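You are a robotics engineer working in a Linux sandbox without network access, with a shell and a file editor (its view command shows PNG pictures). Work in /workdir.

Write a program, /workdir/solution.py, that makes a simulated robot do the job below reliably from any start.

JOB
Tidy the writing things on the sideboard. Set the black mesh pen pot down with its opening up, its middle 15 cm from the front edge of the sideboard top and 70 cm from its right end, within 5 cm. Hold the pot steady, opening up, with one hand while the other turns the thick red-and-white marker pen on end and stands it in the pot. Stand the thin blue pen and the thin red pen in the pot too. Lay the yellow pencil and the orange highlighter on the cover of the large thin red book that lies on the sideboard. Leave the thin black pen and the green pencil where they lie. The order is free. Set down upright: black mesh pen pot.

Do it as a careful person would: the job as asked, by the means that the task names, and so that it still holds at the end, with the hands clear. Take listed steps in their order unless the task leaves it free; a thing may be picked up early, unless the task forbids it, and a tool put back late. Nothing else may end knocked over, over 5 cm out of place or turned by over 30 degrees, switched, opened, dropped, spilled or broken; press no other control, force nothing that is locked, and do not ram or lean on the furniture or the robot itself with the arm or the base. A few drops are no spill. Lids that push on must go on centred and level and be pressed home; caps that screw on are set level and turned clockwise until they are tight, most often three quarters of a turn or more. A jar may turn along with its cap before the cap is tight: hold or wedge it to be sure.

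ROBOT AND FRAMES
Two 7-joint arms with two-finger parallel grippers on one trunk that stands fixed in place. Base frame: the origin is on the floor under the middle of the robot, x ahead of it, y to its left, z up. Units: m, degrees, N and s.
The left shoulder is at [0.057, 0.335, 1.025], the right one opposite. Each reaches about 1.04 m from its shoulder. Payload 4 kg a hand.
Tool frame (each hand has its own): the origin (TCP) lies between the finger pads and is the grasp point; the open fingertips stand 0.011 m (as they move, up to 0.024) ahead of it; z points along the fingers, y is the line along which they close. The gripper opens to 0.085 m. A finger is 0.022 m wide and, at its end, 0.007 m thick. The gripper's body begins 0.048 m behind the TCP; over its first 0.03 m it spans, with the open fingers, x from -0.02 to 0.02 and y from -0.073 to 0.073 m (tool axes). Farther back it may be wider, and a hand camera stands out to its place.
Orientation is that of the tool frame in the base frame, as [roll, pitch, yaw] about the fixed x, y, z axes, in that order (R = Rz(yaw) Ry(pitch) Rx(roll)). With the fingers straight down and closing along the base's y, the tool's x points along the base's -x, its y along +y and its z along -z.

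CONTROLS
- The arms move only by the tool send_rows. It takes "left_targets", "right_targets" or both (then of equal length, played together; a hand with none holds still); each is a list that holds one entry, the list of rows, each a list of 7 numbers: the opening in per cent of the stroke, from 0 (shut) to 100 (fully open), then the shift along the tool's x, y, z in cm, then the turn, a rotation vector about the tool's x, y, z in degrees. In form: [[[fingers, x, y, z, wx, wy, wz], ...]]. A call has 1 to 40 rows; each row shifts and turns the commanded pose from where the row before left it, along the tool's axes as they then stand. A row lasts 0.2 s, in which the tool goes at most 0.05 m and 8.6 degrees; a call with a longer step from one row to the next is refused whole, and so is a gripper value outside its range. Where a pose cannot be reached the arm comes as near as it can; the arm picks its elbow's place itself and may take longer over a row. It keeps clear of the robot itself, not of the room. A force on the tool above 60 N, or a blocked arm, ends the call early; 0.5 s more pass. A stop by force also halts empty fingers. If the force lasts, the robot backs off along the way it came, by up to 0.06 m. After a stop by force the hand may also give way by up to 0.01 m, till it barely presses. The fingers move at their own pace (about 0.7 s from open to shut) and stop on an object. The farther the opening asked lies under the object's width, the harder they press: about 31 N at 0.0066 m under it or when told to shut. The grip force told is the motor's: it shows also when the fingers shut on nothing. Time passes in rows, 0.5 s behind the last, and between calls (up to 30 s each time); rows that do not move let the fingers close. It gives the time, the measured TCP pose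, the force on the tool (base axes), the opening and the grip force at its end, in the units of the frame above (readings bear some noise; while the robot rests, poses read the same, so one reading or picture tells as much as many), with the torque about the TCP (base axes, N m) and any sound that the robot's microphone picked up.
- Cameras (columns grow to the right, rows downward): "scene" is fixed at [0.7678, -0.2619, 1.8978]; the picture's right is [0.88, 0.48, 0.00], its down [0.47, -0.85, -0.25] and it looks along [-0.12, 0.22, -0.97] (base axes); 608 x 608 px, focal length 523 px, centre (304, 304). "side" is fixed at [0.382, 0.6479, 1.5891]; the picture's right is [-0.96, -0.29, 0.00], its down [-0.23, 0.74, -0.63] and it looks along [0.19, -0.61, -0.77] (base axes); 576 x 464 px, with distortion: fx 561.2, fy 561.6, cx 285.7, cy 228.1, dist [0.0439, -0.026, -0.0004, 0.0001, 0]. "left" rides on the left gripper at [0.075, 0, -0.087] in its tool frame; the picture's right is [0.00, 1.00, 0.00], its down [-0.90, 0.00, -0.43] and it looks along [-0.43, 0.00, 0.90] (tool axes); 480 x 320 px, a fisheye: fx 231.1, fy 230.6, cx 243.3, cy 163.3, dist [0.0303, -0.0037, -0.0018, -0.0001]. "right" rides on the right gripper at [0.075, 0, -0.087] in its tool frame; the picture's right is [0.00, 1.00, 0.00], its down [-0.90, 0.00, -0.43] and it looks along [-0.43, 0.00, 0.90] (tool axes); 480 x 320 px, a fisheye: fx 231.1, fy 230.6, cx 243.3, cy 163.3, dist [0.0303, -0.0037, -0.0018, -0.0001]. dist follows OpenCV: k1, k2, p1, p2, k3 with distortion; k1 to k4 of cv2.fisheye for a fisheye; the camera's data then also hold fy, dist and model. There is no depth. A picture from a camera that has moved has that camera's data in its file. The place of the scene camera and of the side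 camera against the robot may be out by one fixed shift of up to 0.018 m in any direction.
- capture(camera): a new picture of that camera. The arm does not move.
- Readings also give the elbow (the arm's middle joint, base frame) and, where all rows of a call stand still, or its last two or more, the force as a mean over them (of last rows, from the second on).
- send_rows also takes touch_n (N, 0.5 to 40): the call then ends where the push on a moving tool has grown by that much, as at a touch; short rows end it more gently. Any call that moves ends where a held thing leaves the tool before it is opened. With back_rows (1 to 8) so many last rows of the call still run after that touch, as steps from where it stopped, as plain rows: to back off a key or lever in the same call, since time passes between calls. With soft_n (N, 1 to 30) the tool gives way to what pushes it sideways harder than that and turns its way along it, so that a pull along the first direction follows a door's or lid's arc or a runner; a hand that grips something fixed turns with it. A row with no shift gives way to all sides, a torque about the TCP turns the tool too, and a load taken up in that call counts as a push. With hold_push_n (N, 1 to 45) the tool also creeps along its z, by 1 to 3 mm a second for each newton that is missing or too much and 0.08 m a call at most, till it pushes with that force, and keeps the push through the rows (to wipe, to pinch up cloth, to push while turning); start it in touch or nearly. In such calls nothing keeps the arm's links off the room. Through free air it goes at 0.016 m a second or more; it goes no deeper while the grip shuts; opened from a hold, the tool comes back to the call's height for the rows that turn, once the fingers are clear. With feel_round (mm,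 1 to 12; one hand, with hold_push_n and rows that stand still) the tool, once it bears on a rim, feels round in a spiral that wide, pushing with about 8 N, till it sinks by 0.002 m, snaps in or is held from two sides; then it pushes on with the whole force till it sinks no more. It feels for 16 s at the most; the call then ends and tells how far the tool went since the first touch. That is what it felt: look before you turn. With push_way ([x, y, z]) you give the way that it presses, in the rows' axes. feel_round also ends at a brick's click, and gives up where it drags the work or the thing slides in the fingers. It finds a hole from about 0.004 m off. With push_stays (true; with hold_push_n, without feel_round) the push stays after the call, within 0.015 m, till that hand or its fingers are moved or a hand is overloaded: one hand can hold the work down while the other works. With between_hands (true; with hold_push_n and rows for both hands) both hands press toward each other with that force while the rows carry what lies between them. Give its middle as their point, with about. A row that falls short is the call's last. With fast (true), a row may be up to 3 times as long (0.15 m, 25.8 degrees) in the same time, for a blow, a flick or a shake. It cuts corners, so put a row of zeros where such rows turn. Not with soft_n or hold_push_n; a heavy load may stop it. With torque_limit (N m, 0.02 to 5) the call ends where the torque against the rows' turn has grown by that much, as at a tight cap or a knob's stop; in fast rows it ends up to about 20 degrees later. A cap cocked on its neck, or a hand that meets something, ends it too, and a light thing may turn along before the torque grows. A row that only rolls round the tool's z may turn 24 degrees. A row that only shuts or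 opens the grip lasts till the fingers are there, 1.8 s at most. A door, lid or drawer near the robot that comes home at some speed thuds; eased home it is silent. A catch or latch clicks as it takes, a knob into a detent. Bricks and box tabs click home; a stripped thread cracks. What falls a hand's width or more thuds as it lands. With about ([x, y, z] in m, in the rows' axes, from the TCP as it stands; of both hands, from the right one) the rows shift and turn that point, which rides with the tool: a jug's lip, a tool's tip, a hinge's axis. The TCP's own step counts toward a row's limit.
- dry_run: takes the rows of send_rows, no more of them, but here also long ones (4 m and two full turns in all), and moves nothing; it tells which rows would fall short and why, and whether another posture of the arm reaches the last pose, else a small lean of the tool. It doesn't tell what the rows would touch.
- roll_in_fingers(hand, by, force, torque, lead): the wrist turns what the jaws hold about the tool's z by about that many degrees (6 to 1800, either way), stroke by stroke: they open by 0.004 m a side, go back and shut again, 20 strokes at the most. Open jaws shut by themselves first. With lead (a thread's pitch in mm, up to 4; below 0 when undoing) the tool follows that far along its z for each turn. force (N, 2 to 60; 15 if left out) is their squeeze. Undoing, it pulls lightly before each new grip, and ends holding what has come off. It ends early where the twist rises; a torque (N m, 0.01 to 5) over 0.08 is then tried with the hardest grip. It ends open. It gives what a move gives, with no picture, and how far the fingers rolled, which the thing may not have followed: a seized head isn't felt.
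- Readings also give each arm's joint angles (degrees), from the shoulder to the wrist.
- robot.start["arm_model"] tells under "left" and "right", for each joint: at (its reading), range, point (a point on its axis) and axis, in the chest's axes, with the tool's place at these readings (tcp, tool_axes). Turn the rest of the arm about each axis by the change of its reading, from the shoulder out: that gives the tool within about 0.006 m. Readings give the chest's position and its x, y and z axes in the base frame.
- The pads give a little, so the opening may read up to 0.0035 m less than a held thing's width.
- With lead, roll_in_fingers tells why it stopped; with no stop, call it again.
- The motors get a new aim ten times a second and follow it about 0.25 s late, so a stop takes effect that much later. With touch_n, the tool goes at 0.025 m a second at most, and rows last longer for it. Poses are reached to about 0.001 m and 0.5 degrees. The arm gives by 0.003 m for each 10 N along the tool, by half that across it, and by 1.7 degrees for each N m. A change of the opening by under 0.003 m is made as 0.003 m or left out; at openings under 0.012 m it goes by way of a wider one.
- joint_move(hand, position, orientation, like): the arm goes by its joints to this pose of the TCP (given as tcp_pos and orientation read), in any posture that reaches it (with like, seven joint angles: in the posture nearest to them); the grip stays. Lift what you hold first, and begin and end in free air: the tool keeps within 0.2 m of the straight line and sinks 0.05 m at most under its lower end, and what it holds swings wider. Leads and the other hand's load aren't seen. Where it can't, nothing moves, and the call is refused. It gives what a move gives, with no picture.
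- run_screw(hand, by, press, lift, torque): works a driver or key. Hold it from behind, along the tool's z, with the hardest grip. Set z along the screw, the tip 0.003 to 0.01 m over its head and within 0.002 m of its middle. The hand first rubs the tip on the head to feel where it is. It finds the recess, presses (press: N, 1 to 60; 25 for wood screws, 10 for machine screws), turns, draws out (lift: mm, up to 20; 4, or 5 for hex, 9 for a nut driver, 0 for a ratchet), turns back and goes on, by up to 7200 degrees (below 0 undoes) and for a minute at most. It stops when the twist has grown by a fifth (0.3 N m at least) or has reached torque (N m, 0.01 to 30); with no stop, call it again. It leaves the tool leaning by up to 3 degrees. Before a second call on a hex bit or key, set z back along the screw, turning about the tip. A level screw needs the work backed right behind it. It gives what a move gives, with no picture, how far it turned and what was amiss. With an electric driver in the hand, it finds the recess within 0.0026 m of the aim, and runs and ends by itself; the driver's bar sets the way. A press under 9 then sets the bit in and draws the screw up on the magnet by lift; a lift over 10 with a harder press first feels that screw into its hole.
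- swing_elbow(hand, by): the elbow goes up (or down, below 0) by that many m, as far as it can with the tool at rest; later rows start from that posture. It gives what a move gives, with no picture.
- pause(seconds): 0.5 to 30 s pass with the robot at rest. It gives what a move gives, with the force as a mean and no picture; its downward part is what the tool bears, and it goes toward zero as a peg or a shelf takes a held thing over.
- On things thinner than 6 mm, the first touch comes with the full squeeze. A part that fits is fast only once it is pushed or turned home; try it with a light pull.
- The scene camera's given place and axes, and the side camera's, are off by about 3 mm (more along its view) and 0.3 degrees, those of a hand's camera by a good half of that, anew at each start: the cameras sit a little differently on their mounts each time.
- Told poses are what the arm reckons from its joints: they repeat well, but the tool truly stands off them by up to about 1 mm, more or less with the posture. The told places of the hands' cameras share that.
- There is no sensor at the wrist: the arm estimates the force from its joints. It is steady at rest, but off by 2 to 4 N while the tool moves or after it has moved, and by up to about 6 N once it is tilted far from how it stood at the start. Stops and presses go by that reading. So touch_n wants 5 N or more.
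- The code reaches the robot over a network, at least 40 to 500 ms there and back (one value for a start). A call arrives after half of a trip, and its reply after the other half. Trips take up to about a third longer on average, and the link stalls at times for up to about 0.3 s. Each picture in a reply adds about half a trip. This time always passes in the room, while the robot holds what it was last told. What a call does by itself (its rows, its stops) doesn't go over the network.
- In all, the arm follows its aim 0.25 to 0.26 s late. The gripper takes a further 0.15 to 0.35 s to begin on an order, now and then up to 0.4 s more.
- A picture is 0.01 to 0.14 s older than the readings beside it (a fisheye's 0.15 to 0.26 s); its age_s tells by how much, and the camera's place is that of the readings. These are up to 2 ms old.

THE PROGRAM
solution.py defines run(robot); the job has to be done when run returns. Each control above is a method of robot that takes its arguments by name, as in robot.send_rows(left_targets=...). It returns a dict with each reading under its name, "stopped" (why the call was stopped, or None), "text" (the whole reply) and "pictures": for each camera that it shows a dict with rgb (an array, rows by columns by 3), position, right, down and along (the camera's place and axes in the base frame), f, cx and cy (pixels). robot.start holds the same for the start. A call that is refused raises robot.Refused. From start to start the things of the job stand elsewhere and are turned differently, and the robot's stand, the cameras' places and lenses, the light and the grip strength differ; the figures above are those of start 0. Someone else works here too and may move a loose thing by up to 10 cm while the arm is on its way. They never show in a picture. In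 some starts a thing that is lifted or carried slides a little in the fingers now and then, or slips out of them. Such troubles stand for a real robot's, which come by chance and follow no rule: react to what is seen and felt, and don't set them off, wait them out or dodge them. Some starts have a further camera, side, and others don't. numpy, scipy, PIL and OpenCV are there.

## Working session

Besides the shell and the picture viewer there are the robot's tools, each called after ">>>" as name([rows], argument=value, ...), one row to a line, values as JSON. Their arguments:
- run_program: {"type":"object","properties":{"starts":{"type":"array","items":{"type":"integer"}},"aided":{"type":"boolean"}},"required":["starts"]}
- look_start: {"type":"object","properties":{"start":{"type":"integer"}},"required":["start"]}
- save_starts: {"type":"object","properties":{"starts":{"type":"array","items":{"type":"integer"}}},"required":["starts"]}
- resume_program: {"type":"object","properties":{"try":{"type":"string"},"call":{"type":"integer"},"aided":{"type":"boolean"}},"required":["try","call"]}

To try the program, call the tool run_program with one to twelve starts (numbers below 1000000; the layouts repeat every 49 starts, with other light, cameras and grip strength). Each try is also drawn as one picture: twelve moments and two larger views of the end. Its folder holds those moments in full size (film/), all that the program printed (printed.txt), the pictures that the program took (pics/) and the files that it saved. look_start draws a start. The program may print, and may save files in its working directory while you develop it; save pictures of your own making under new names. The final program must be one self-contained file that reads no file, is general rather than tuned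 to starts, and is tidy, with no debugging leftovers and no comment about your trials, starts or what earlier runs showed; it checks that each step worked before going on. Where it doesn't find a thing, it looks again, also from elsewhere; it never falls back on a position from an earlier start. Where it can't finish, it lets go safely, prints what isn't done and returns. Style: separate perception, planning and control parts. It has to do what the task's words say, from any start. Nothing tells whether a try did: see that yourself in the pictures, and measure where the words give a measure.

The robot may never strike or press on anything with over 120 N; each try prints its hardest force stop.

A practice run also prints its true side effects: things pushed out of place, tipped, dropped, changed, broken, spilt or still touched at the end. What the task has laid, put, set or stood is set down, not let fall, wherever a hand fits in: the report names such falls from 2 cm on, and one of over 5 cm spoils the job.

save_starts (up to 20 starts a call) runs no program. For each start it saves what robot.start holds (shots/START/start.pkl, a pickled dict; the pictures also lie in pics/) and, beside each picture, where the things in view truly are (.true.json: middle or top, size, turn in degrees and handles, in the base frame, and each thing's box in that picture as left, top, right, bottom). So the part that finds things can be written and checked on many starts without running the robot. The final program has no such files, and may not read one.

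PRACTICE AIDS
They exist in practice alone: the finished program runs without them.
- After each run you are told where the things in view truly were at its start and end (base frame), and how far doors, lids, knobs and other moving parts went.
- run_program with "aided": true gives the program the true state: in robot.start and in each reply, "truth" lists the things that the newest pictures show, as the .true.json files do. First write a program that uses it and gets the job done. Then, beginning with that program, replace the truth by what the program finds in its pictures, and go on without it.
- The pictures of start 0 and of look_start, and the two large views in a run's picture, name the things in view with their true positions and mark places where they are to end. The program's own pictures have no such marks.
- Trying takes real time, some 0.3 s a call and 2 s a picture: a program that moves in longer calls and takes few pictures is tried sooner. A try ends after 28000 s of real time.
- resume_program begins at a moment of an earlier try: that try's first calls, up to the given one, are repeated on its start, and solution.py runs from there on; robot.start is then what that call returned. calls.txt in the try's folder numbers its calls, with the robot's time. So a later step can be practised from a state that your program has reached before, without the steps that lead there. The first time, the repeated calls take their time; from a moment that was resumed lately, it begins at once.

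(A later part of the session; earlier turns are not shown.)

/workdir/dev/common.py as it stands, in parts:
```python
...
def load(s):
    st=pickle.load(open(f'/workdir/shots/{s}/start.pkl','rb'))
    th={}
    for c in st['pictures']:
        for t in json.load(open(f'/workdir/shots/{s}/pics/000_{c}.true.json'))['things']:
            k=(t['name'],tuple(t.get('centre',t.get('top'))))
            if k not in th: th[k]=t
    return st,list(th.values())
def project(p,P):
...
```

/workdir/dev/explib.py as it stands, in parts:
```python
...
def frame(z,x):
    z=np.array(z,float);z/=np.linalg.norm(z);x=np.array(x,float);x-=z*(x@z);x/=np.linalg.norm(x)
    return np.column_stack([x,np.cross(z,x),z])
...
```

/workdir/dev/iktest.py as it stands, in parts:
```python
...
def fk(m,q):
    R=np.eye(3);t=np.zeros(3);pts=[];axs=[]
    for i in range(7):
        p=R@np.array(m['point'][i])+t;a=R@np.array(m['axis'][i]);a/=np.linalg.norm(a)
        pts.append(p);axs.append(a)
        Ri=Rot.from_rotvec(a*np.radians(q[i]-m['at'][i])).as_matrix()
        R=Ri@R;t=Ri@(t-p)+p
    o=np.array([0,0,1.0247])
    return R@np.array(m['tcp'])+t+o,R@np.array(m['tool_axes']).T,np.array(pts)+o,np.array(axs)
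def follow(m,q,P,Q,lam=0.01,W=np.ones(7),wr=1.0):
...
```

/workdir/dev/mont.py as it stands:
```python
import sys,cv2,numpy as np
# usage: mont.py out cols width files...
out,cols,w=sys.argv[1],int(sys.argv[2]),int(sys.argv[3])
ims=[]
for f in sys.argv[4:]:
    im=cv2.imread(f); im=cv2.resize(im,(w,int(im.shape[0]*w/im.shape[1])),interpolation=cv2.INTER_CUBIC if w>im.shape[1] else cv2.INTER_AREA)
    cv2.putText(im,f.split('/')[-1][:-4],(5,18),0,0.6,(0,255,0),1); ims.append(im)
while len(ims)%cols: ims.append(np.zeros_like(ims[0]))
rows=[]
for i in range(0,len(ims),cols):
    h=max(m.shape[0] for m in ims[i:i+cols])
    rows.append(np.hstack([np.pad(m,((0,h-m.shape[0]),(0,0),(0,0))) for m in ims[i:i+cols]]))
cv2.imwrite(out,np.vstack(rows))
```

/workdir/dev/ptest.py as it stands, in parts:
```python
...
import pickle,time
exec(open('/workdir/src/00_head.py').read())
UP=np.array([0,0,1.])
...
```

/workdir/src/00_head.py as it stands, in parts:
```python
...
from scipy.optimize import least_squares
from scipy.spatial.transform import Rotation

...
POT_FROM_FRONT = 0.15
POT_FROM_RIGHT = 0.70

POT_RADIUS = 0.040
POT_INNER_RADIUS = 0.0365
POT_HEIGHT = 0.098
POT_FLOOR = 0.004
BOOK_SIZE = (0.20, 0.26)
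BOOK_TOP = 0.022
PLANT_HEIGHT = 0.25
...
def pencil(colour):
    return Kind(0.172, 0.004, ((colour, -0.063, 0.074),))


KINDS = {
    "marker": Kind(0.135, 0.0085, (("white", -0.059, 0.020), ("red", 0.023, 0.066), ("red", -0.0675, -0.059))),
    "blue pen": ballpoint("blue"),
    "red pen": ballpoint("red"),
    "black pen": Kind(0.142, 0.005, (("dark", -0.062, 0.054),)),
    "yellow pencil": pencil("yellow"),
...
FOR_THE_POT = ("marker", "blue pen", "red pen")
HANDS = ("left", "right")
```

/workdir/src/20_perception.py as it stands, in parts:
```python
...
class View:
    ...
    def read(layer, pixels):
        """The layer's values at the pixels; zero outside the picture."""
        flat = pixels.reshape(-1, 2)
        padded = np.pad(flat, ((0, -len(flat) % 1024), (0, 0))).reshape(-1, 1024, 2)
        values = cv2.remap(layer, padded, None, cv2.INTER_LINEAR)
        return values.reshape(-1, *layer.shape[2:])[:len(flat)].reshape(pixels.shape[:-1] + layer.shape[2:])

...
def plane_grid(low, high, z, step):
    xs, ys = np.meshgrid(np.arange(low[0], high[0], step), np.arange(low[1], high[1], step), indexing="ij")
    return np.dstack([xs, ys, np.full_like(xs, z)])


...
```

```bash
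cd /workdir; grep -v "^    pen \|^    pen pot" runs/006_start0/printed.txt | cut -c1-170 | head -32; P=runs/006_start0/pics; python3 dev/mont.py dev/v.png 3 600 $(ls $P/*.png | tail -n +5 | grep -v scene | head -9)
```

```text
right t 18.9 p [ 0.5495 -0.2     0.9797] err [-0.0005  0.     -0.0003] 0.14 q [12.3, 29.9, -4.1, 78.8, 2.3, 71.4, -16.5] F [-0.6, -0.9, 3.6] w 0.0853 None
left t 25.2 p [0.5501 0.1193 1.02  ] err [ 0.0001 -0.0007  0.    ] 0.37 q [-47.5, 85.9, -76.3, 93.8, -23.5, 48.4, 113.8] F [1.8, 0.8, -0.7] w 0.0853 None
right t 29.3 p [ 0.5499 -0.2004  0.9796] err [-0.0001 -0.0004 -0.0004] 0.37 q [-0.5, 32.4, -25.3, 78.1, 13.5, 72.7, 64.5] F [0.4, 1.9, 0.5] w 0.0853 None
grip right 20 0.0175 0.1 [0.4, 1.6, 0.5] 31.8 None
left t 38.7 p [0.4492 0.3003 1.0985] err [-0.0008  0.0003 -0.0015] 0.46 q [-12.5, 11.5, -20.8, 84.7, 3.9, 84.1, -8.3] F [1.5, -0.5, 0.1] w 0.0853 None
right t 43.4 p [ 0.5524 -0.0714  0.9167] err [ 0.     -0.0001  0.0001] 0.39 q [-8.2, 40.1, -54.6, 97.1, 46.5, 43.8, 154.1] F [0.4, 1.7, 2.4] w 0.0356 None
right t 45.3 p [ 0.5518 -0.071   0.8389] err [-0.0006  0.0003  0.0003] 0.1 q [-3.5, 45.2, -45.9, 102.0, 55.1, 33.2, 146.2] F [0.2, 2.7, 0.8] w 0.0356 None
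right t 47.7 p [ 0.5523 -0.072   0.8252] err [-0.0001 -0.0007  0.0066] 0.15 q [-2.6, 46.2, -44.1, 102.5, 56.8, 31.5, 144.6] F [-1.3, 1.5, 1.6] w 0.0356 stopped in row 7 (
touch at -0.0014269059512869164
right t 48.8 p [ 0.5525 -0.072   0.8252] err [ 0.0002  0.     -0.0005] 0.11 q [-2.6, 46.2, -44.1, 102.6, 56.9, 31.4, 144.6] F [-0.6, 1.6, 0.6] w 0.0356 None
grip right 0 0.02 30.5 [0.5, 2.4, 3.7] 50.5 None
right t 52.1 p [ 0.5527 -0.0718  0.8661] err [ 0.      0.     -0.0004] 0.22 q [-5.5, 43.6, -49.5, 100.4, 51.8, 37.2, 149.4] F [-2.4, 0.8, -1.2] w 0.02 None
    marker pen [0.595, -0.038, 0.848] -142.0 0 [0.839, 0.857]
right t 58.9 p [0.6196 0.0591 0.9557] err [-0.1072 -0.1426 -0.0894] 90.66 q [32.1, 62.5, -23.4, 21.6, 23.5, 97.6, 79.3] F [-1.5, 0.6, -1.2] w 0.02 None
    marker pen [0.643, 0.019, 0.923] 120.0 17 [0.894, 0.952]
right t 63.6 p [0.7154 0.1885 0.9412] err [ 0.      0.0007 -0.0005] 0.33 q [18.1, 55.0, -29.0, 76.0, -4.1, -4.3, 31.6] F [-1.3, 0.7, -0.1] w 0.0205 None
right t 67.2 p [0.7122 0.1844 0.924 ] err [-0.0004 -0.      0.0069] 0.68 q [16.2, 57.0, -31.6, 78.0, -2.4, -7.8, 32.2] F [-2.5, 2.1, 0.7] w 0.0205 stopped in row 13 (righ
tip at [-0.0087 -0.0093  0.001 ]
    marker pen [0.739, 0.217, 0.864] -129.0 114 [0.799, 0.93]
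grip right 42 0.0359 0.1 [0.2, 0.7, -0.6] 69.4 None
    marker pen [0.718, 0.188, 0.809] -128.0 179 [0.799, 0.818]
right t 72.2 p [0.6843 0.1516 0.9887] err [-0.0001  0.0007  0.0002] 0.43 q [12.6, 47.1, -32.9, 85.1, -3.6, -4.6, 30.3] F [0.4, 2.3, -1.2] w 0.0359 None
    marker pen [0.718, 0.188, 0.809] -128.0 179 [0.799, 0.818]
right t 76.0 p [0.6564 0.1192 1.057 ] err [ 0.0085  0.0114 -0.027 ] 17.1 q [35.4, 62.4, 8.7, 2.1, -12.6, 98.8, 13.6] F [-1.6, 1.2, 0.7] w 0.0359 None
right t 80.3 p [ 0.4008 -0.3013  1.1001] err [ 0.0008 -0.0013  0.0001] 0.14 q [29.0, 3.6, 26.5, 93.1, -1.6, 83.5, -2.5] F [-1.5, -0.2, 0.3] w 0.0359 None
left t 84.2 p [0.5806 0.2211 0.9166] err [ 0.0001 -0.0002  0.0003] 0.22 q [4.1, 43.1, -30.2, 75.2, 34.9, 76.2, 53.0] F [0.3, 0.3, -1.7] w 0.0259 None
left t 86.1 p [0.581  0.2217 0.838 ] err [ 0.0005  0.0004 -0.0003] 0.32 q [3.9, 48.6, -29.2, 80.9, 39.0, 66.4, 48.0] F [1.4, 1.0, -0.1] w 0.0259 None
left t 88.4 p [0.5802 0.2214 0.8259] err [-0.0003  0.0001  0.0076] 0.22 q [4.5, 49.7, -28.6, 81.2, 39.5, 65.5, 47.3] F [1.5, 1.2, 0.5] w 0.0257 stopped in row 7 (left han
touch at -0.00043604416180764716
left t 89.5 p [0.5804 0.2215 0.8259] err [ 0.0002  0.0001 -0.0005] 0.35 q [4.5, 49.7, -28.5, 81.1, 39.3, 65.6, 46.9] F [1.7, 0.8, -1.5] w 0.0259 None
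grip left 0 0.0092 30.1 [1.5, 0.8, -1.4] 91.2 None
left t 92.7 p [0.5805 0.2214 0.8665] err [0.     0.     0.0001] 0.14 q [4.0, 46.6, -29.6, 78.8, 37.2, 70.3, 49.6] F [1.6, 1.3, -0.7] w 0.0092 None
```

View /workdir/dev/v.png

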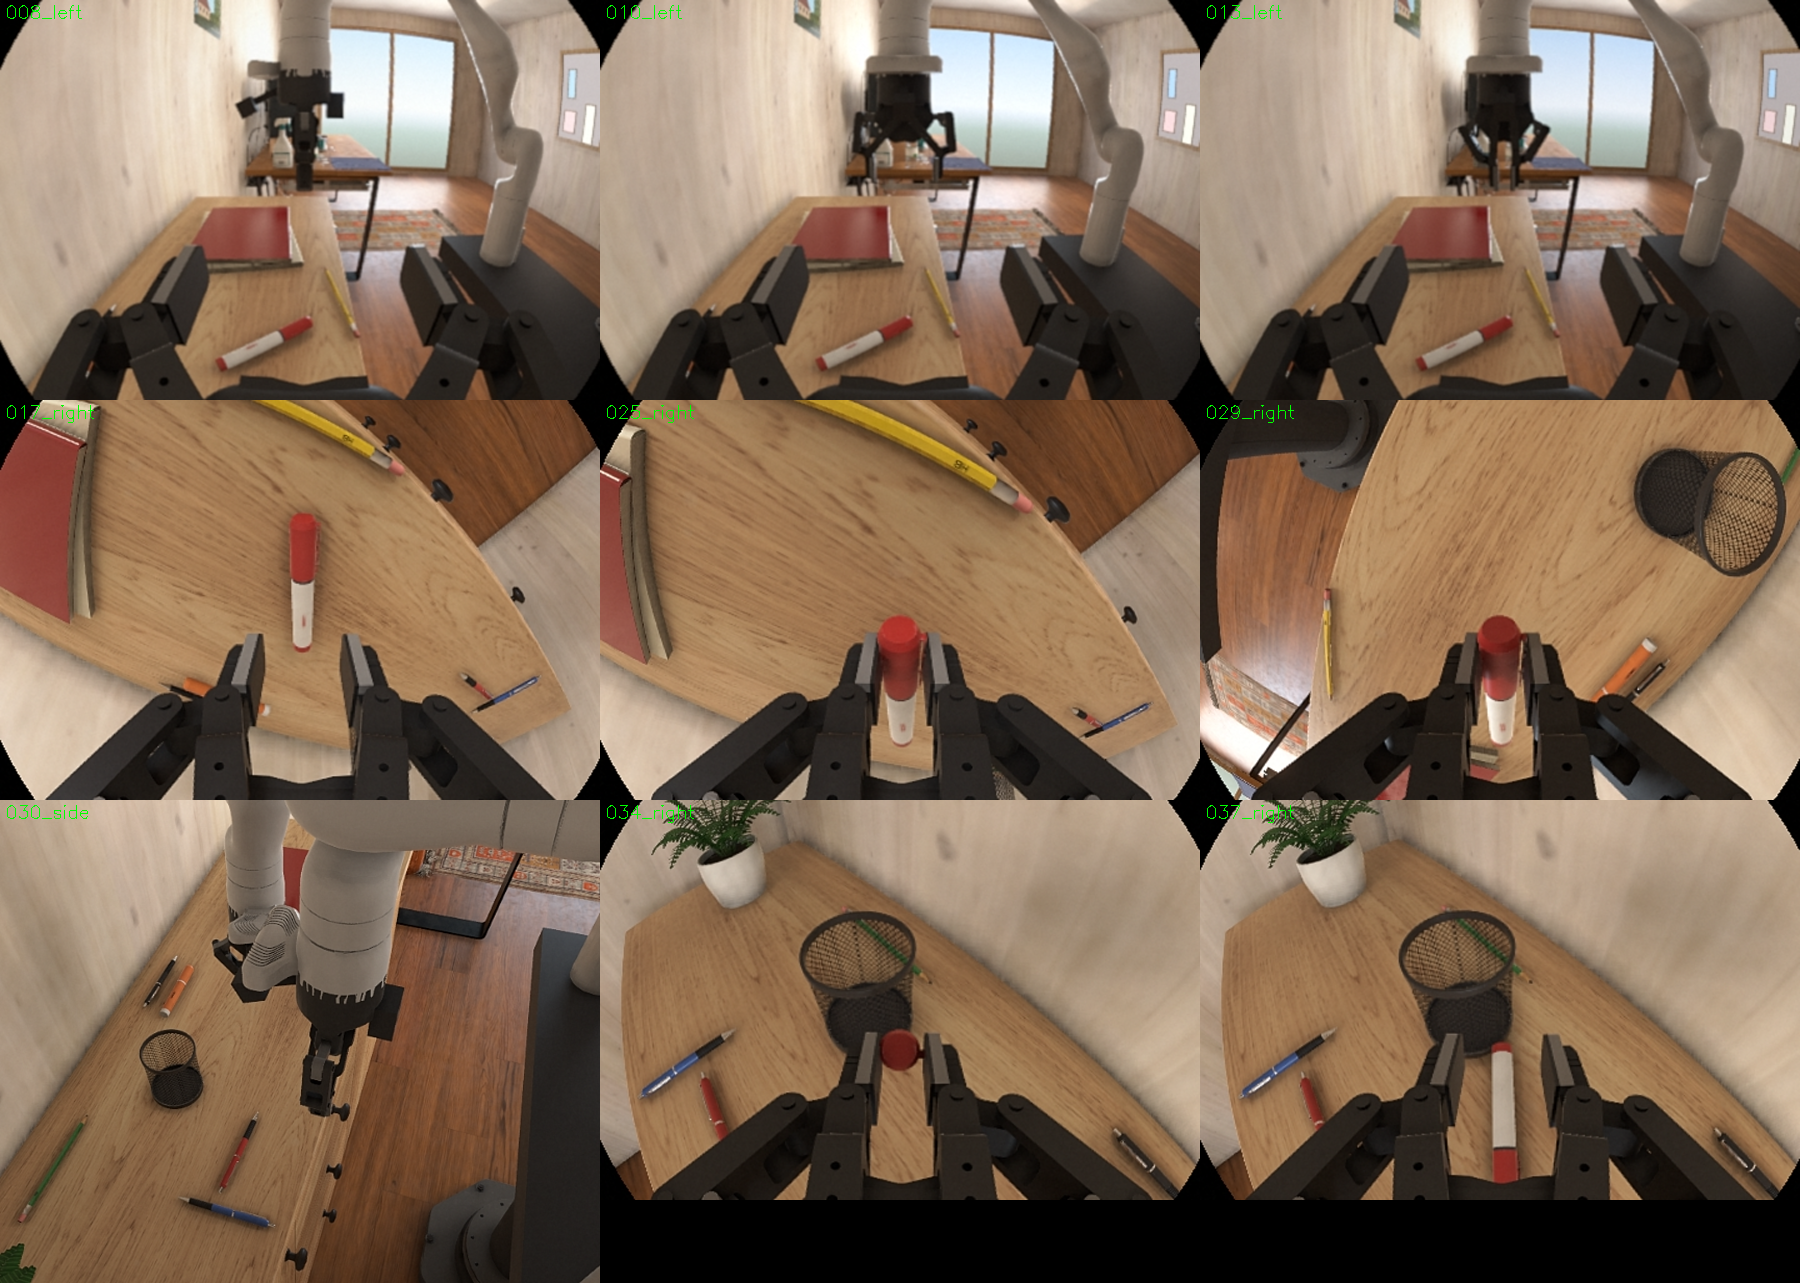

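```bash
cd /workdir; python3 - <<'E'
import sys; sys.path.insert(0,'/workdir/dev')
from common import *
ims=[]
for i in range(3):
    d=pickle.load(open(f'runs/006_start0/cap_00{i}_left_shape.pkl','rb'));p=d['pic'];t=np.array(d['state']['right_tcp_pos'])
    xs=np.arange(0.12,-0.12,-0.0005);zs=np.arange(0.26,-0.04,-0.0005)
    P=t+np.stack(np.broadcast_arrays(xs[None,:],0*xs[None,:],zs[:,None]),-1)
    uv=project(p,P).astype(np.float32)-0.5
    im=cv2.remap(p['rgb'],uv[...,0],uv[...,1],cv2.INTER_CUBIC)[:,:,::-1]
    im=(255*(im/255.)**0.6).astype(np.uint8).copy()
    for k in range(0,480,40):
        for j in range(0,600,40): cv2.circle(im,(k,j),2 if (k!=240 or j!=520) else 4,(0,255,0) if k!=240 else (0,0,255),-1)
    for j in range(0,600,40): cv2.putText(im,f'{(j-520)/2:.0f}',(4,j),0,0.4,(255,0,0),1)
    ims.append(im)
cv2.imwrite('dev/v.png',np.hstack(ims))
E
```

```text
(no output)
```

View /workdir/dev/v.png

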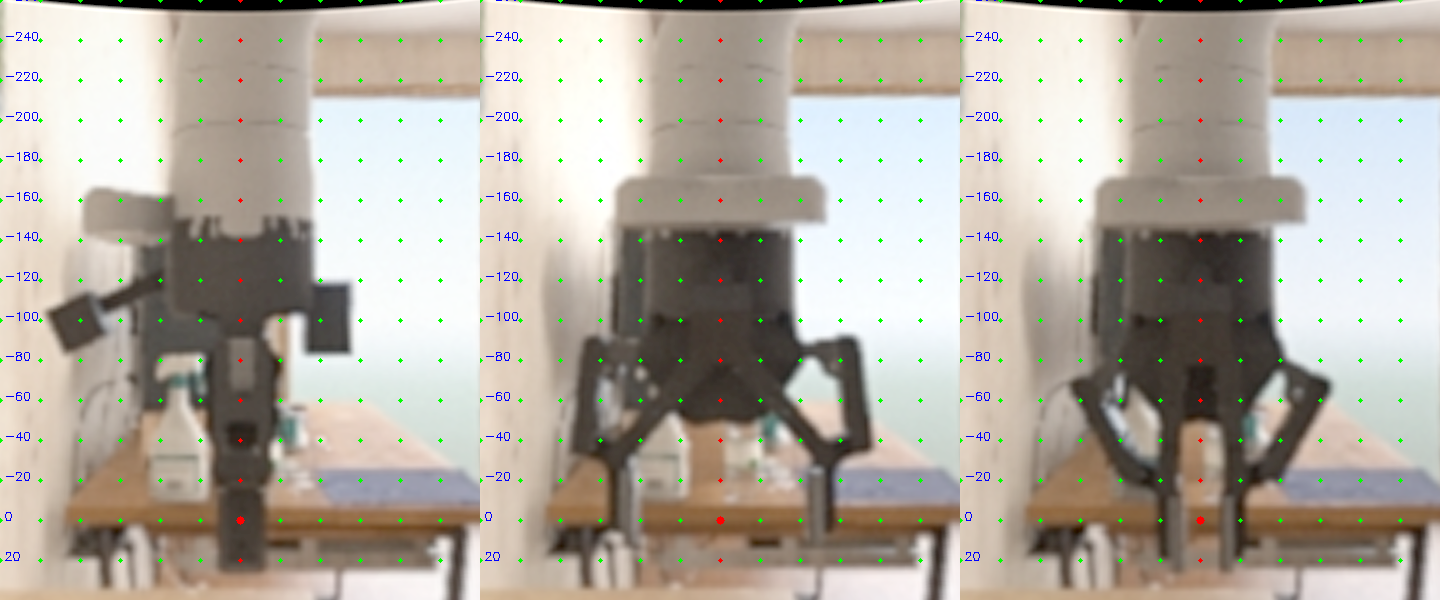

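```bash
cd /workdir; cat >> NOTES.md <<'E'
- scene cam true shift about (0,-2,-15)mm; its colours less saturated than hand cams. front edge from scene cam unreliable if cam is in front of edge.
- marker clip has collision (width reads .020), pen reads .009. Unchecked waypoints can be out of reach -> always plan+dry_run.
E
cat > src/10_geometry.py <<'E'
# ======================================================================================
# Geometry, the robot's shape and the model of the sideboard
# ======================================================================================

UP = np.array([0.0, 0.0, 1.0])
AHEAD = np.array([1.0, 0.0, 0.0])
LEFTWARD = np.array([0.0, 1.0, 0.0])
FINGERS_DOWN = np.diag([1.0, -1.0, -1.0])

STROKE = 0.085
PAD_HALF_WIDTH = 0.011
PAD_THICKNESS = 0.007
PAD_SPHERES = 24
WRIST_BEHIND_TCP = 0.309


def unit(vectors):
    return vectors / (np.linalg.norm(vectors, axis=-1, keepdims=True) + 1e-12)


def heading(degrees):
    angle = np.radians(degrees)
    return np.stack([np.cos(angle), np.sin(angle), 0 * angle], -1)


def bearing(vector):
    return float(np.degrees(np.arctan2(vector[1], vector[0])))


def wrapped(degrees):
    return (degrees + 180) % 360 - 180


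def turn(axis, degrees):
    return Rotation.from_rotvec(np.radians(degrees) * np.asarray(axis)).as_matrix()


def angle_between(first, second):
    return float(np.degrees(np.arccos(np.clip((np.trace(first.T @ second) - 1) / 2, -1, 1))))


def level_distance(first, second):
    return float(np.linalg.norm((first - second)[:2]))


def tool_axes(yaw, tilt):
    """The camera's side faces yaw, and the fingers swing from straight down toward it by tilt."""
    return turn(UP, yaw) @ turn(LEFTWARD, -tilt) @ FINGERS_DOWN


@dataclass(frozen=True)
class Pose:
    position: np.ndarray
    axes: np.ndarray

    def to_base(self, points):
        return self.position + points @ self.axes.T

    def to_tool(self, points):
        return (points - self.position) @ self.axes

    def shifted(self, shift):
        return Pose(self.position + shift, self.axes)

    def backed(self, distance):
        return self.shifted(-distance * self.axes[:, 2])

    def yaw_and_lean(self):
        """The orientation as a turn about the vertical and a lean that turns with it."""
        rotation = Rotation.from_matrix(self.axes @ FINGERS_DOWN)
        _, _, z, w = rotation.as_quat()
        yaw = 2 * np.arctan2(z, w)
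        return np.degrees(yaw), (Rotation.from_rotvec(-yaw * UP) * rotation).as_rotvec()


def blend(start, end, fractions, long_way=False):
    """Orientations between those of two poses. What the hand holds level stays level."""
    (yaw_a, lean_a), (yaw_b, lean_b) = start.yaw_and_lean(), end.yaw_and_lean()
    change = wrapped(yaw_b - yaw_a)
    if long_way:
        change -= np.copysign(360, change)
    part = np.asarray(fractions)[:, None]
    yaws = Rotation.from_rotvec(np.radians(yaw_a + part * change) * UP)
    return (yaws * Rotation.from_rotvec(lean_a + part * (lean_b - lean_a))).as_matrix() @ FINGERS_DOWN


def leg(start, end, step=0.03, via=None, long_way=False):
    """Poses from just after start to end, each one row from the last; straight, or curved toward via."""
    middle = (start.position + end.position) / 2 if via is None else via
    control = 2 * middle - (start.position + end.position) / 2
    speed = 2 * max(np.linalg.norm(control - start.position), np.linalg.norm(end.position - control))
    coarse = blend(start, end, np.linspace(0, 1, 9), long_way)
    turning = 8 * max(angle_between(a, b) for a, b in zip(coarse, coarse[1:]))
    count = max(1, int(np.ceil(max(speed / step, turning / min(6.0, 300 * step)))))
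    t = np.arange(1, count + 1)[:, None] / count
    positions = (1 - t) ** 2 * start.position + 2 * t * (1 - t) * control + t ** 2 * end.position
    return [Pose(p, axes) for p, axes in zip(positions, blend(start, end, t[:, 0], long_way))]


def fingertip_lead(opening):
    """How far the fingertips stand ahead of the TCP."""
    return float(np.interp(opening, (0.0, 0.017, 0.026, 0.043, 0.06, STROKE),
                           (0.0239, 0.0241, 0.0238, 0.0218, 0.0185, 0.0108)))


def fingertip_drop(axes, opening):
    """How far the lowest corner of the fingers lies under the TCP."""
    corner = (PAD_HALF_WIDTH, opening / 2 + PAD_THICKNESS)
    return float(np.abs(axes[2, :2]) @ corner - axes[2, 2] * fingertip_lead(opening))


def hand_spheres(opening):
    """The hand as rows of (x, y, z, radius) in the tool frame; the pads come first."""
    half, tip = opening / 2, fingertip_lead(opening)
    knuckle = np.array([0, np.interp(opening, (0, STROKE), (0.054, 0.064)),
                        np.interp(opening, (0, STROKE), (-0.063, -0.084)), 0.012])
    joint = np.array([0, half + 0.024, tip - 0.045, 0.012])
    pad = [(x, half + 0.0035, tip - back, 0.0038) for x in (-0.0075, 0, 0.0075)
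           for back in (0.0035, 0.012, 0.021, 0.030)]
    links = [joint + (knuckle - joint) * t for t in (0, 0.5, 1)]
    links += [(x, half + 0.008, tip - 0.044, 0.009) for x in (-0.007, 0.007)]
    links += [(x, (half + 0.018) / 2, (tip - 0.12) / 2, 0.011) for x in (-0.009, 0.009)]
    links += [(0, 0.018, -0.069, 0.023), (0, 0.036, -0.085, 0.016), (0.057, 0.028, -0.152, 0.025)]
    body = [(0.081, 0, -0.099, 0.019), (0.053, 0, -0.115, 0.013), (-0.042, 0, -0.101, 0.023)]
    body += [(0, 0, z, 0.040) for z in (-0.118, -0.145, -0.175, -0.205, -0.235)] + [(0, 0, -0.27, 0.046)]
    mirror = np.array([1, -1, 1, 1])
    return np.vstack([pad, np.array(pad) * mirror, links, np.array(links) * mirror, body])


def placed(spheres, poses):
    """Spheres given in the tool frame, at each of the poses."""
    centres = np.array([pose.position for pose in poses])[:, None] + \
        spheres[:, :3] @ np.array([pose.axes.T for pose in poses])
    return np.dstack([centres, np.broadcast_to(spheres[:, 3], centres.shape[:2])])


class Arm:
    """Kinematics of one arm, to foresee the postures through which a path takes it."""

    def __init__(self, model, chest_position, chest_axes):
        chest = Pose(np.array(chest_position), np.array(chest_axes).T)
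        self.readings = np.array(model["at"])
        self.limits = np.array(model["range"])
        self.points = chest.to_base(np.array(model["point"]))
        self.joint_axes = unit(np.array(model["axis"]) @ chest.axes.T)
        self.tool = Pose(chest.to_base(np.array(model["tcp"])), chest.axes @ np.array(model["tool_axes"]).T)
        self.shoulder = self.points[1]

    def forward(self, joints):
        turns = Rotation.from_rotvec(self.joint_axes * np.radians(joints - self.readings)[:, None]).as_matrix()
        rotation, shift = np.eye(3), np.zeros(3)
        points, axes = np.empty((7, 3)), np.empty((7, 3))
        for i in range(7):
            points[i], axes[i] = rotation @ self.points[i] + shift, rotation @ self.joint_axes[i]
            rotation = rotation @ turns[i]
            shift = points[i] - rotation @ self.points[i]
        return Pose(rotation @ self.tool.position + shift, rotation @ self.tool.axes), points, axes

    def stretch(self, pose):
        """The distance from the shoulder to the wrist."""
        return float(np.linalg.norm(pose.backed(WRIST_BEHIND_TCP).position - self.shoulder))

    def follow(self, joints, path):
        """The postures along a path, by least joint motion; None if the arm falls short."""
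        postures = []
        for target in path:
            for _ in range(12):
                pose, points, axes = self.forward(joints)
                twist = target.axes @ pose.axes.T
                spin = (twist - twist.T)[(2, 0, 1), (1, 2, 0)] / 2
                error = np.concatenate([target.position - pose.position, spin])
                if np.abs(error).max() < 0.001:
                    break
                jacobian = np.vstack([np.cross(axes, pose.position - points).T, axes.T])
                step = jacobian.T @ np.linalg.solve(jacobian @ jacobian.T + 0.0004 * np.eye(6), error)
                joints = joints + np.degrees(step)
            if np.abs(error).max() > 0.003 or np.any(np.abs(joints - self.limits.mean(1)) > np.ptp(self.limits, axis=1) / 2 - 3):
                return None
            postures.append(joints)
        return postures

    def link_spheres(self, joints):
        _, points, _ = self.forward(joints)
        upper = np.linspace(points[1], points[3], 9)
        fore = np.linspace(points[3], points[5], 8)[1:]
        return np.column_stack([np.vstack([upper, fore]), [0.056] * 8 + [0.068] + [0.05] * 6 + [0.058]])

    def spheres(self, joints, opening):
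        return np.vstack([self.link_spheres(joints), placed(hand_spheres(opening), [self.forward(joints)[0]])[0]])


@dataclass(frozen=True)
class Rod:
    """A pen-shaped thing, in the base frame or, while it is held, in the tool frame."""
    name: str
    centre: np.ndarray
    axis: np.ndarray

    @property
    def kind(self):
        return KINDS[self.name]

    def points(self, count):
        return self.centre + np.linspace(-0.5, 0.5, count)[:, None] * self.kind.length * self.axis

    def spheres(self):
        return np.column_stack([self.points(15), np.full(15, self.kind.radius)])

    def distance(self, points):
        offset = points - self.centre
        reach = self.kind.length / 2 - self.kind.radius / 2
        along = np.clip(offset @ self.axis, -reach, reach)[..., None]
        return np.linalg.norm(offset - along * self.axis, axis=-1) - self.kind.radius

    def to_tool(self, pose):
        return Rod(self.name, pose.to_tool(self.centre), self.axis @ pose.axes)

    def to_base(self, pose):
        return Rod(self.name, pose.to_base(self.centre), pose.axes @ self.axis)


@dataclass(frozen=True)
class Book:
    """The middle of the red cover and the direction of its long side."""
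    centre: np.ndarray
    axis: np.ndarray

    def margin(self, points):
        """How far inside the cover's outline the points are."""
        offset = points - self.centre
        return np.minimum(BOOK_SIZE[1] / 2 - np.abs(offset @ self.axis),
                          BOOK_SIZE[0] / 2 - np.abs(offset @ np.cross(UP, self.axis)))


@dataclass
class World:
    """The sideboard's top and what is known to be on it. A wall stands behind it and one to its left."""
    front: float
    back: float
    right: float
    left: float
    pot: np.ndarray = None
    book: Book = None
    lying: dict = field(default_factory=dict)
    standing: dict = field(default_factory=dict)
    plant: np.ndarray = field(default_factory=lambda: np.empty((0, 2)))

    @property
    def pot_goal(self):
        return np.array([self.front + POT_FROM_FRONT, self.right + POT_FROM_RIGHT, TOP_HEIGHT])

    def margin(self, points):
        """How far inside the top's outline the points are."""
        x, y = points[..., 0], points[..., 1]
        return np.minimum.reduce([x - self.front, self.back - x, y - self.right, self.left - y])

    def is_on_book(self, name):
        rod = self.lying.get(name)
        return rod is not None and self.book is not None and self.book.margin(rod.points(2)).min() > 0.003

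    def without(self, name):
        return replace(self, lying={key: rod for key, rod in self.lying.items() if key != name})

    def without_pot(self):
        return replace(self, pot=None, standing={})

    def with_pot_at(self, foot):
        standing = {name: replace(rod, centre=rod.centre + foot - self.pot) for name, rod in self.standing.items()}
        return replace(self, pot=foot, standing=standing)

    def clearance(self, spheres, resting=None):
        """The least room around the spheres of each row, beyond the margin that each obstacle is given.

        The spheres picked by resting may come down on the top or the book.
        """
        points, radii = spheres[..., :3], spheres[..., 3]
        height = points[..., 2] - TOP_HEIGHT
        support = height - 0.003
        if self.book is not None:
            support = np.minimum(support, np.maximum(-self.book.margin(points) - 0.003, height - BOOK_TOP - 0.003))
        if resting is not None:
            support[..., resting] = 1.0
        gaps = [support, self.back - points[..., 0] - 0.006, self.left - points[..., 1] - 0.01]
        gaps += [rod.distance(points) - 0.002 for rod in (*self.lying.values(), *self.standing.values())]
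        if self.pot is not None:
            beside = np.linalg.norm(points[..., :2] - self.pot[:2], axis=-1) - POT_RADIUS
            gaps.append(np.hypot(np.maximum(beside, 0), np.maximum(height - POT_HEIGHT, 0)) - 0.003)
        if len(self.plant):
            beside = cKDTree(self.plant).query(points[..., :2], distance_upper_bound=0.2)[0]
            gaps.append(np.maximum(beside - 0.015, height - PLANT_HEIGHT))
        return (np.minimum.reduce(gaps) - radii).min(-1)


E
python3 - <<'E'
import re
p='/workdir/src/00_head.py'; s=open(p).read()
s=s.replace("from scipy.spatial.transform","from scipy.spatial import cKDTree\nfrom scipy.spatial.transform")
s=s.replace("POT_RADIUS = 0.040","TOP_HEIGHT = 0.80\nPOT_RADIUS = 0.040",1)
s=s.replace('((colour, -0.063, 0.074),)','((colour, -0.068, 0.068),)').replace('("dark", -0.062, 0.054)','("dark", -0.058, 0.058)')
s=s.replace('HANDS = ("left", "right")\n','HANDS = ("left", "right")\nOTHER = {"left": "right", "right": "left"}\n\n')
open(p,'w').write(s)
E
cat > src/30_planning.py <<'E'
# ======================================================================================
# Planning
# ======================================================================================

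LONGEST_STRETCH = 0.728
HOVER = 0.085
CARRY_HEIGHT = 0.04
TRAVEL_HEIGHT = TOP_HEIGHT + 0.19
TRAVEL_MARGIN = 0.012
POT_CARRY_HEIGHTS = (0.014, 0.028)
POT_GRIP_HEIGHT = 0.071
POT_GRIP_SHORT = 0.004
HOME = {hand: Pose(np.array([0.34, side * 0.35, 1.10]), FINGERS_DOWN) for hand, side in zip(HANDS, (1, -1))}
HOME_POSTURE = (0.0, 0.0, 0.0, 90.0, 0.0, 90.0, 0.0)


@dataclass(frozen=True)
class Grasp:
    cost: float
    pose: Pose
    opening: float
    held: Rod

    @property
    def hover(self):
        return self.pose.backed(HOVER)

    @property
    def lifted(self):
        return self.pose.backed(CARRY_HEIGHT / -self.pose.axes[2, 2])


@dataclass(frozen=True)
class Insertion:
    """A way to stand a held pen in the pot: where to look from, to enter, to let go and to withdraw to."""
    view: Pose
    entry: Pose
    seated: Pose
    clear: Pose
    opening: float


@dataclass(frozen=True)
class Plan:
    """The path to the first stop, what is to be done there, and the whole path with its last posture."""
    approach: list
    action: object
    path: list
    joints: np.ndarray


def pot_spheres(pose, foot, contents):
    """A held pot with what stands in it, as spheres in the tool frame."""
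    ring = foot + (POT_RADIUS - 0.004) * heading(np.arange(0, 360, 20.0))
    spheres = np.vstack([np.column_stack([ring + z * UP, np.full(len(ring), 0.004)]) for z in (0.004, 0.094)] +
                        [rod.spheres() for rod in contents])
    return np.column_stack([pose.to_tool(spheres[:, :3]), spheres[:, 3]])


class Planner:
    """Finds paths for one hand past the things on the sideboard and the other arm."""

    def __init__(self, arm, world, other_arm):
        self.arm, self.world, self.other_arm = arm, world, other_arm

    def among(self, world):
        return Planner(self.arm, world, self.other_arm)

    def room(self, spheres, resting=None):
        gaps = np.linalg.norm(spheres[..., None, :3] - self.other_arm[:, :3], axis=-1)
        to_arm = (gaps - spheres[..., None, 3] - self.other_arm[:, 3]).min((-1, -2)) - 0.008
        return np.minimum(self.world.clearance(spheres, resting), to_arm)

    def hand_room(self, poses, opening, load=None, landing=False):
        """The room around the hand and its load at each pose; landing lets pads and load come down."""
        spheres = hand_spheres(opening)
        resting = list(range(PAD_SPHERES))
        if load is not None:
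            resting += range(len(spheres), len(spheres) + len(load))
            spheres = np.vstack([spheres, load])
        return self.room(placed(spheres, poses), resting if landing else None)

    def trace(self, joints, path):
        """The last posture of a path that the arm can follow with its links clear, else None."""
        if max(self.arm.stretch(pose) for pose in path) > LONGEST_STRETCH + 0.003:
            return None
        postures = self.arm.follow(joints, path)
        if postures is None:
            return None
        room = self.room(np.array([self.arm.link_spheres(q) for q in [joints, *postures[::-2]]]))
        return postures[-1] if room[1:].min() >= min(0.005, room[0] - 0.002) else None

    def raised(self, pose, height):
        rise = max(height - pose.position[2], 0)
        inward = unit((self.arm.shoulder - pose.position) * (1, 1, 0))
        return pose.shifted(rise * (UP + (0.45 * inward if self.arm.stretch(pose) > 0.66 else 0)))

    def route(self, joints, start, goal, opening, load=None):
        """A free path and its last posture, or None. An empty hand travels high, and a load low."""
        near = level_distance(start.position, goal.position) < 0.05
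        heights = (0.0, TRAVEL_HEIGHT) if near or load is not None else (TRAVEL_HEIGHT, 0.0)
        ends = self.hand_room([start, goal], opening, load)
        margin = min(TRAVEL_MARGIN, ends[0] - 0.002, max(ends[1] - 0.002, 0))
        middle = (start.position + goal.position) / 2
        inward = unit((self.arm.shoulder - middle) * (1, 1, 0))
        aside = unit(np.cross(UP, goal.position - start.position))
        detours = (0 * UP, 0.08 * inward, 0.06 * aside, -0.06 * aside, 0.05 * UP + 0.05 * inward, 0.15 * inward)
        yaw_change = abs(wrapped(goal.yaw_and_lean()[0] - start.yaw_and_lean()[0]))
        for long_way in (False, True) if yaw_change > 60 else (False,):
            for height, detour in itertools.product(heights, detours):
                first, last = self.raised(start, height), self.raised(goal, height)
                via = (first.position + last.position) / 2 + detour
                path = leg(start, first, 0.02) + leg(first, last, 0.035 if load is None else 0.025, via, long_way) + \
                    leg(last, goal, 0.02)
                if load is not None and not self.keeps_over_top(path, load):
                    continue
                if self.hand_room(path, opening, load).min() >= margin:
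                    end = self.trace(joints, path)
                    if end is not None:
                        return path, end
        return None

    def keeps_over_top(self, path, load):
        """Whether the load is carried where it would land on the sideboard, should it slip."""
        margins = self.world.margin(placed(load, path)[..., :3].mean(1))
        return margins.min() >= min(0.05, margins[0] - 0.003, margins[-1] - 0.003)

    def grasps(self, rod, by_the_end, current):
        """Ways to take a lying thing, best first. A pen for the pot is taken near the end that will be on top."""
        kind = rod.kind
        if by_the_end:
            holds = ((0.0, kind.length / 2 - (0.018 if kind.radius > 0.008 else 0.026)),)
            tilts = [(abs(tilt + 18) / 25, tilt) for tilt in (-35, -26, -18, -10, 0)]
        else:
            holds = [(abs(shift) * 22, shift) for shift in (0, -0.015, 0.015, -0.03, 0.03)]
            tilts = [((tilt / 42) ** 2, tilt) for tilt in (-45, -36, -27, -18, -9, 0, 9, 18, 27, 36, 45)]
        rolls = (0, 5, -5, 10, -10, 15, -15, 20, -20) if kind.radius > 0.008 else (0, 4, -4, 8, -8)
        options = []
        for flip, skew, (tilt_cost, tilt), roll in itertools.product((0, 180), (0, 15, -15, 30, -30), tilts, rolls):
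            yaw = bearing(rod.axis) + flip + skew
            along = heading(yaw)
            axes = turn(along, roll) @ tool_axes(yaw, tilt)
            turning = angle_between(current.axes, axes)
            for (hold_cost, hold), (gap_cost, gap) in itertools.product(holds, ((0, 0.008), (0.5, 0.005))):
                opening = 2 * (kind.radius + gap) + 0.025 * np.tan(np.radians(abs(skew)))
                bite = kind.radius - (opening / 2 + PAD_THICKNESS) * np.sin(np.radians(abs(roll)))
                point = rod.centre + hold * rod.axis * (-1 if flip else 1)
                ahead = (fingertip_drop(axes, opening) - kind.radius) / -axes[2, 2]
                pose = Pose(point - ahead * axes[:, 2], axes)
                stretch = self.arm.stretch(pose)
                if bite < 0.0012 or stretch > LONGEST_STRETCH:
                    continue
                cost = tilt_cost + hold_cost + gap_cost + abs(skew) / 8 + 3 * (1 - bite / kind.radius) + \
                    max(stretch - 0.69, 0) * 25 + turning / 250 + 0.3 * (turning > 4)
                held = Rod(rod.name, point - hold * along, along * (-1 if flip else 1)).to_tool(pose)
                options.append(Grasp(cost, pose, opening, held))
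        around = self.among(self.world.without(rod.name))
        free = []
        for grasp in sorted(options, key=lambda g: g.cost):
            poses = [grasp.pose.backed(back) for back in (0, 0.012, 0.03, 0.055, HOVER)]
            room = around.hand_room(poses, grasp.opening, landing=True).min()
            if room >= 0:
                free.append(replace(grasp, cost=grasp.cost + 150 * max(0.006 - room, 0)))
            if len(free) >= 250:
                break
        return sorted(free, key=lambda g: g.cost)

    def pick(self, joints, start, opening, grasps, onward):
        """Plans to take a thing by one of the grasps and go on with it by onward(planner, joints, grasp)."""
        tried = []
        for grasp in grasps:
            if any(angle_between(grasp.pose.axes, axes) < 7 for axes in tried):
                continue
            if len(tried) >= 16:
                return
            tried.append(grasp.pose.axes)
            found = self.route(joints, start, grasp.hover, max(opening, grasp.opening))
            if found is None:
                continue
            taking = leg(grasp.hover, grasp.pose) + leg(grasp.pose, grasp.lifted)
            lifted = self.trace(found[1], taking)
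            if lifted is None:
                continue
            rest = next(onward(self.among(self.world.without(grasp.held.name)), lifted, grasp), None)
            if rest is not None:
                yield Plan(found[0], grasp, found[0] + taking + rest.path, rest.joints)

    def spots_on_book(self, name):
        book = self.world.book
        across = np.cross(UP, book.axis)
        centres = [book.centre + a * book.axis + b * across
                   for a in np.arange(-0.08, 0.081, 0.02) for b in np.arange(-0.06, 0.061, 0.015)]

        def cost(ends):
            margin = book.margin(ends).min(-1)
            rolling_room = book.margin(ends.mean(-2))
            return np.where(margin > 0.012, 60 * np.maximum(0.035 - margin, 0) + 25 * np.maximum(0.065 - rolling_room, 0), np.inf)

        return np.array(centres) + KINDS[name].radius * UP, cost

    def spots_on_top(self, name):
        """Free places in easy reach, clear of the pot's goal."""
        world = self.world
        centres = plane_grid((world.front + 0.08, world.right + 0.1), (world.front + 0.24, world.left - 0.3),
                             TOP_HEIGHT + KINDS[name].radius, 0.03).reshape(-1, 3)
        preferred = world.pot_goal + (-0.03, 0.2 if name in FOR_THE_POT[1:] else -0.17, 0)

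        def cost(ends):
            points = np.stack([ends[..., 0, :], ends.mean(-2), ends[..., 1, :]], -2)
            free = (world.margin(points).min(-1) > 0.02) & \
                (np.linalg.norm((points - world.pot_goal)[..., :2], axis=-1).min(-1) > 0.12)
            if world.book is not None:
                free &= world.book.margin(points).max(-1) < -0.04
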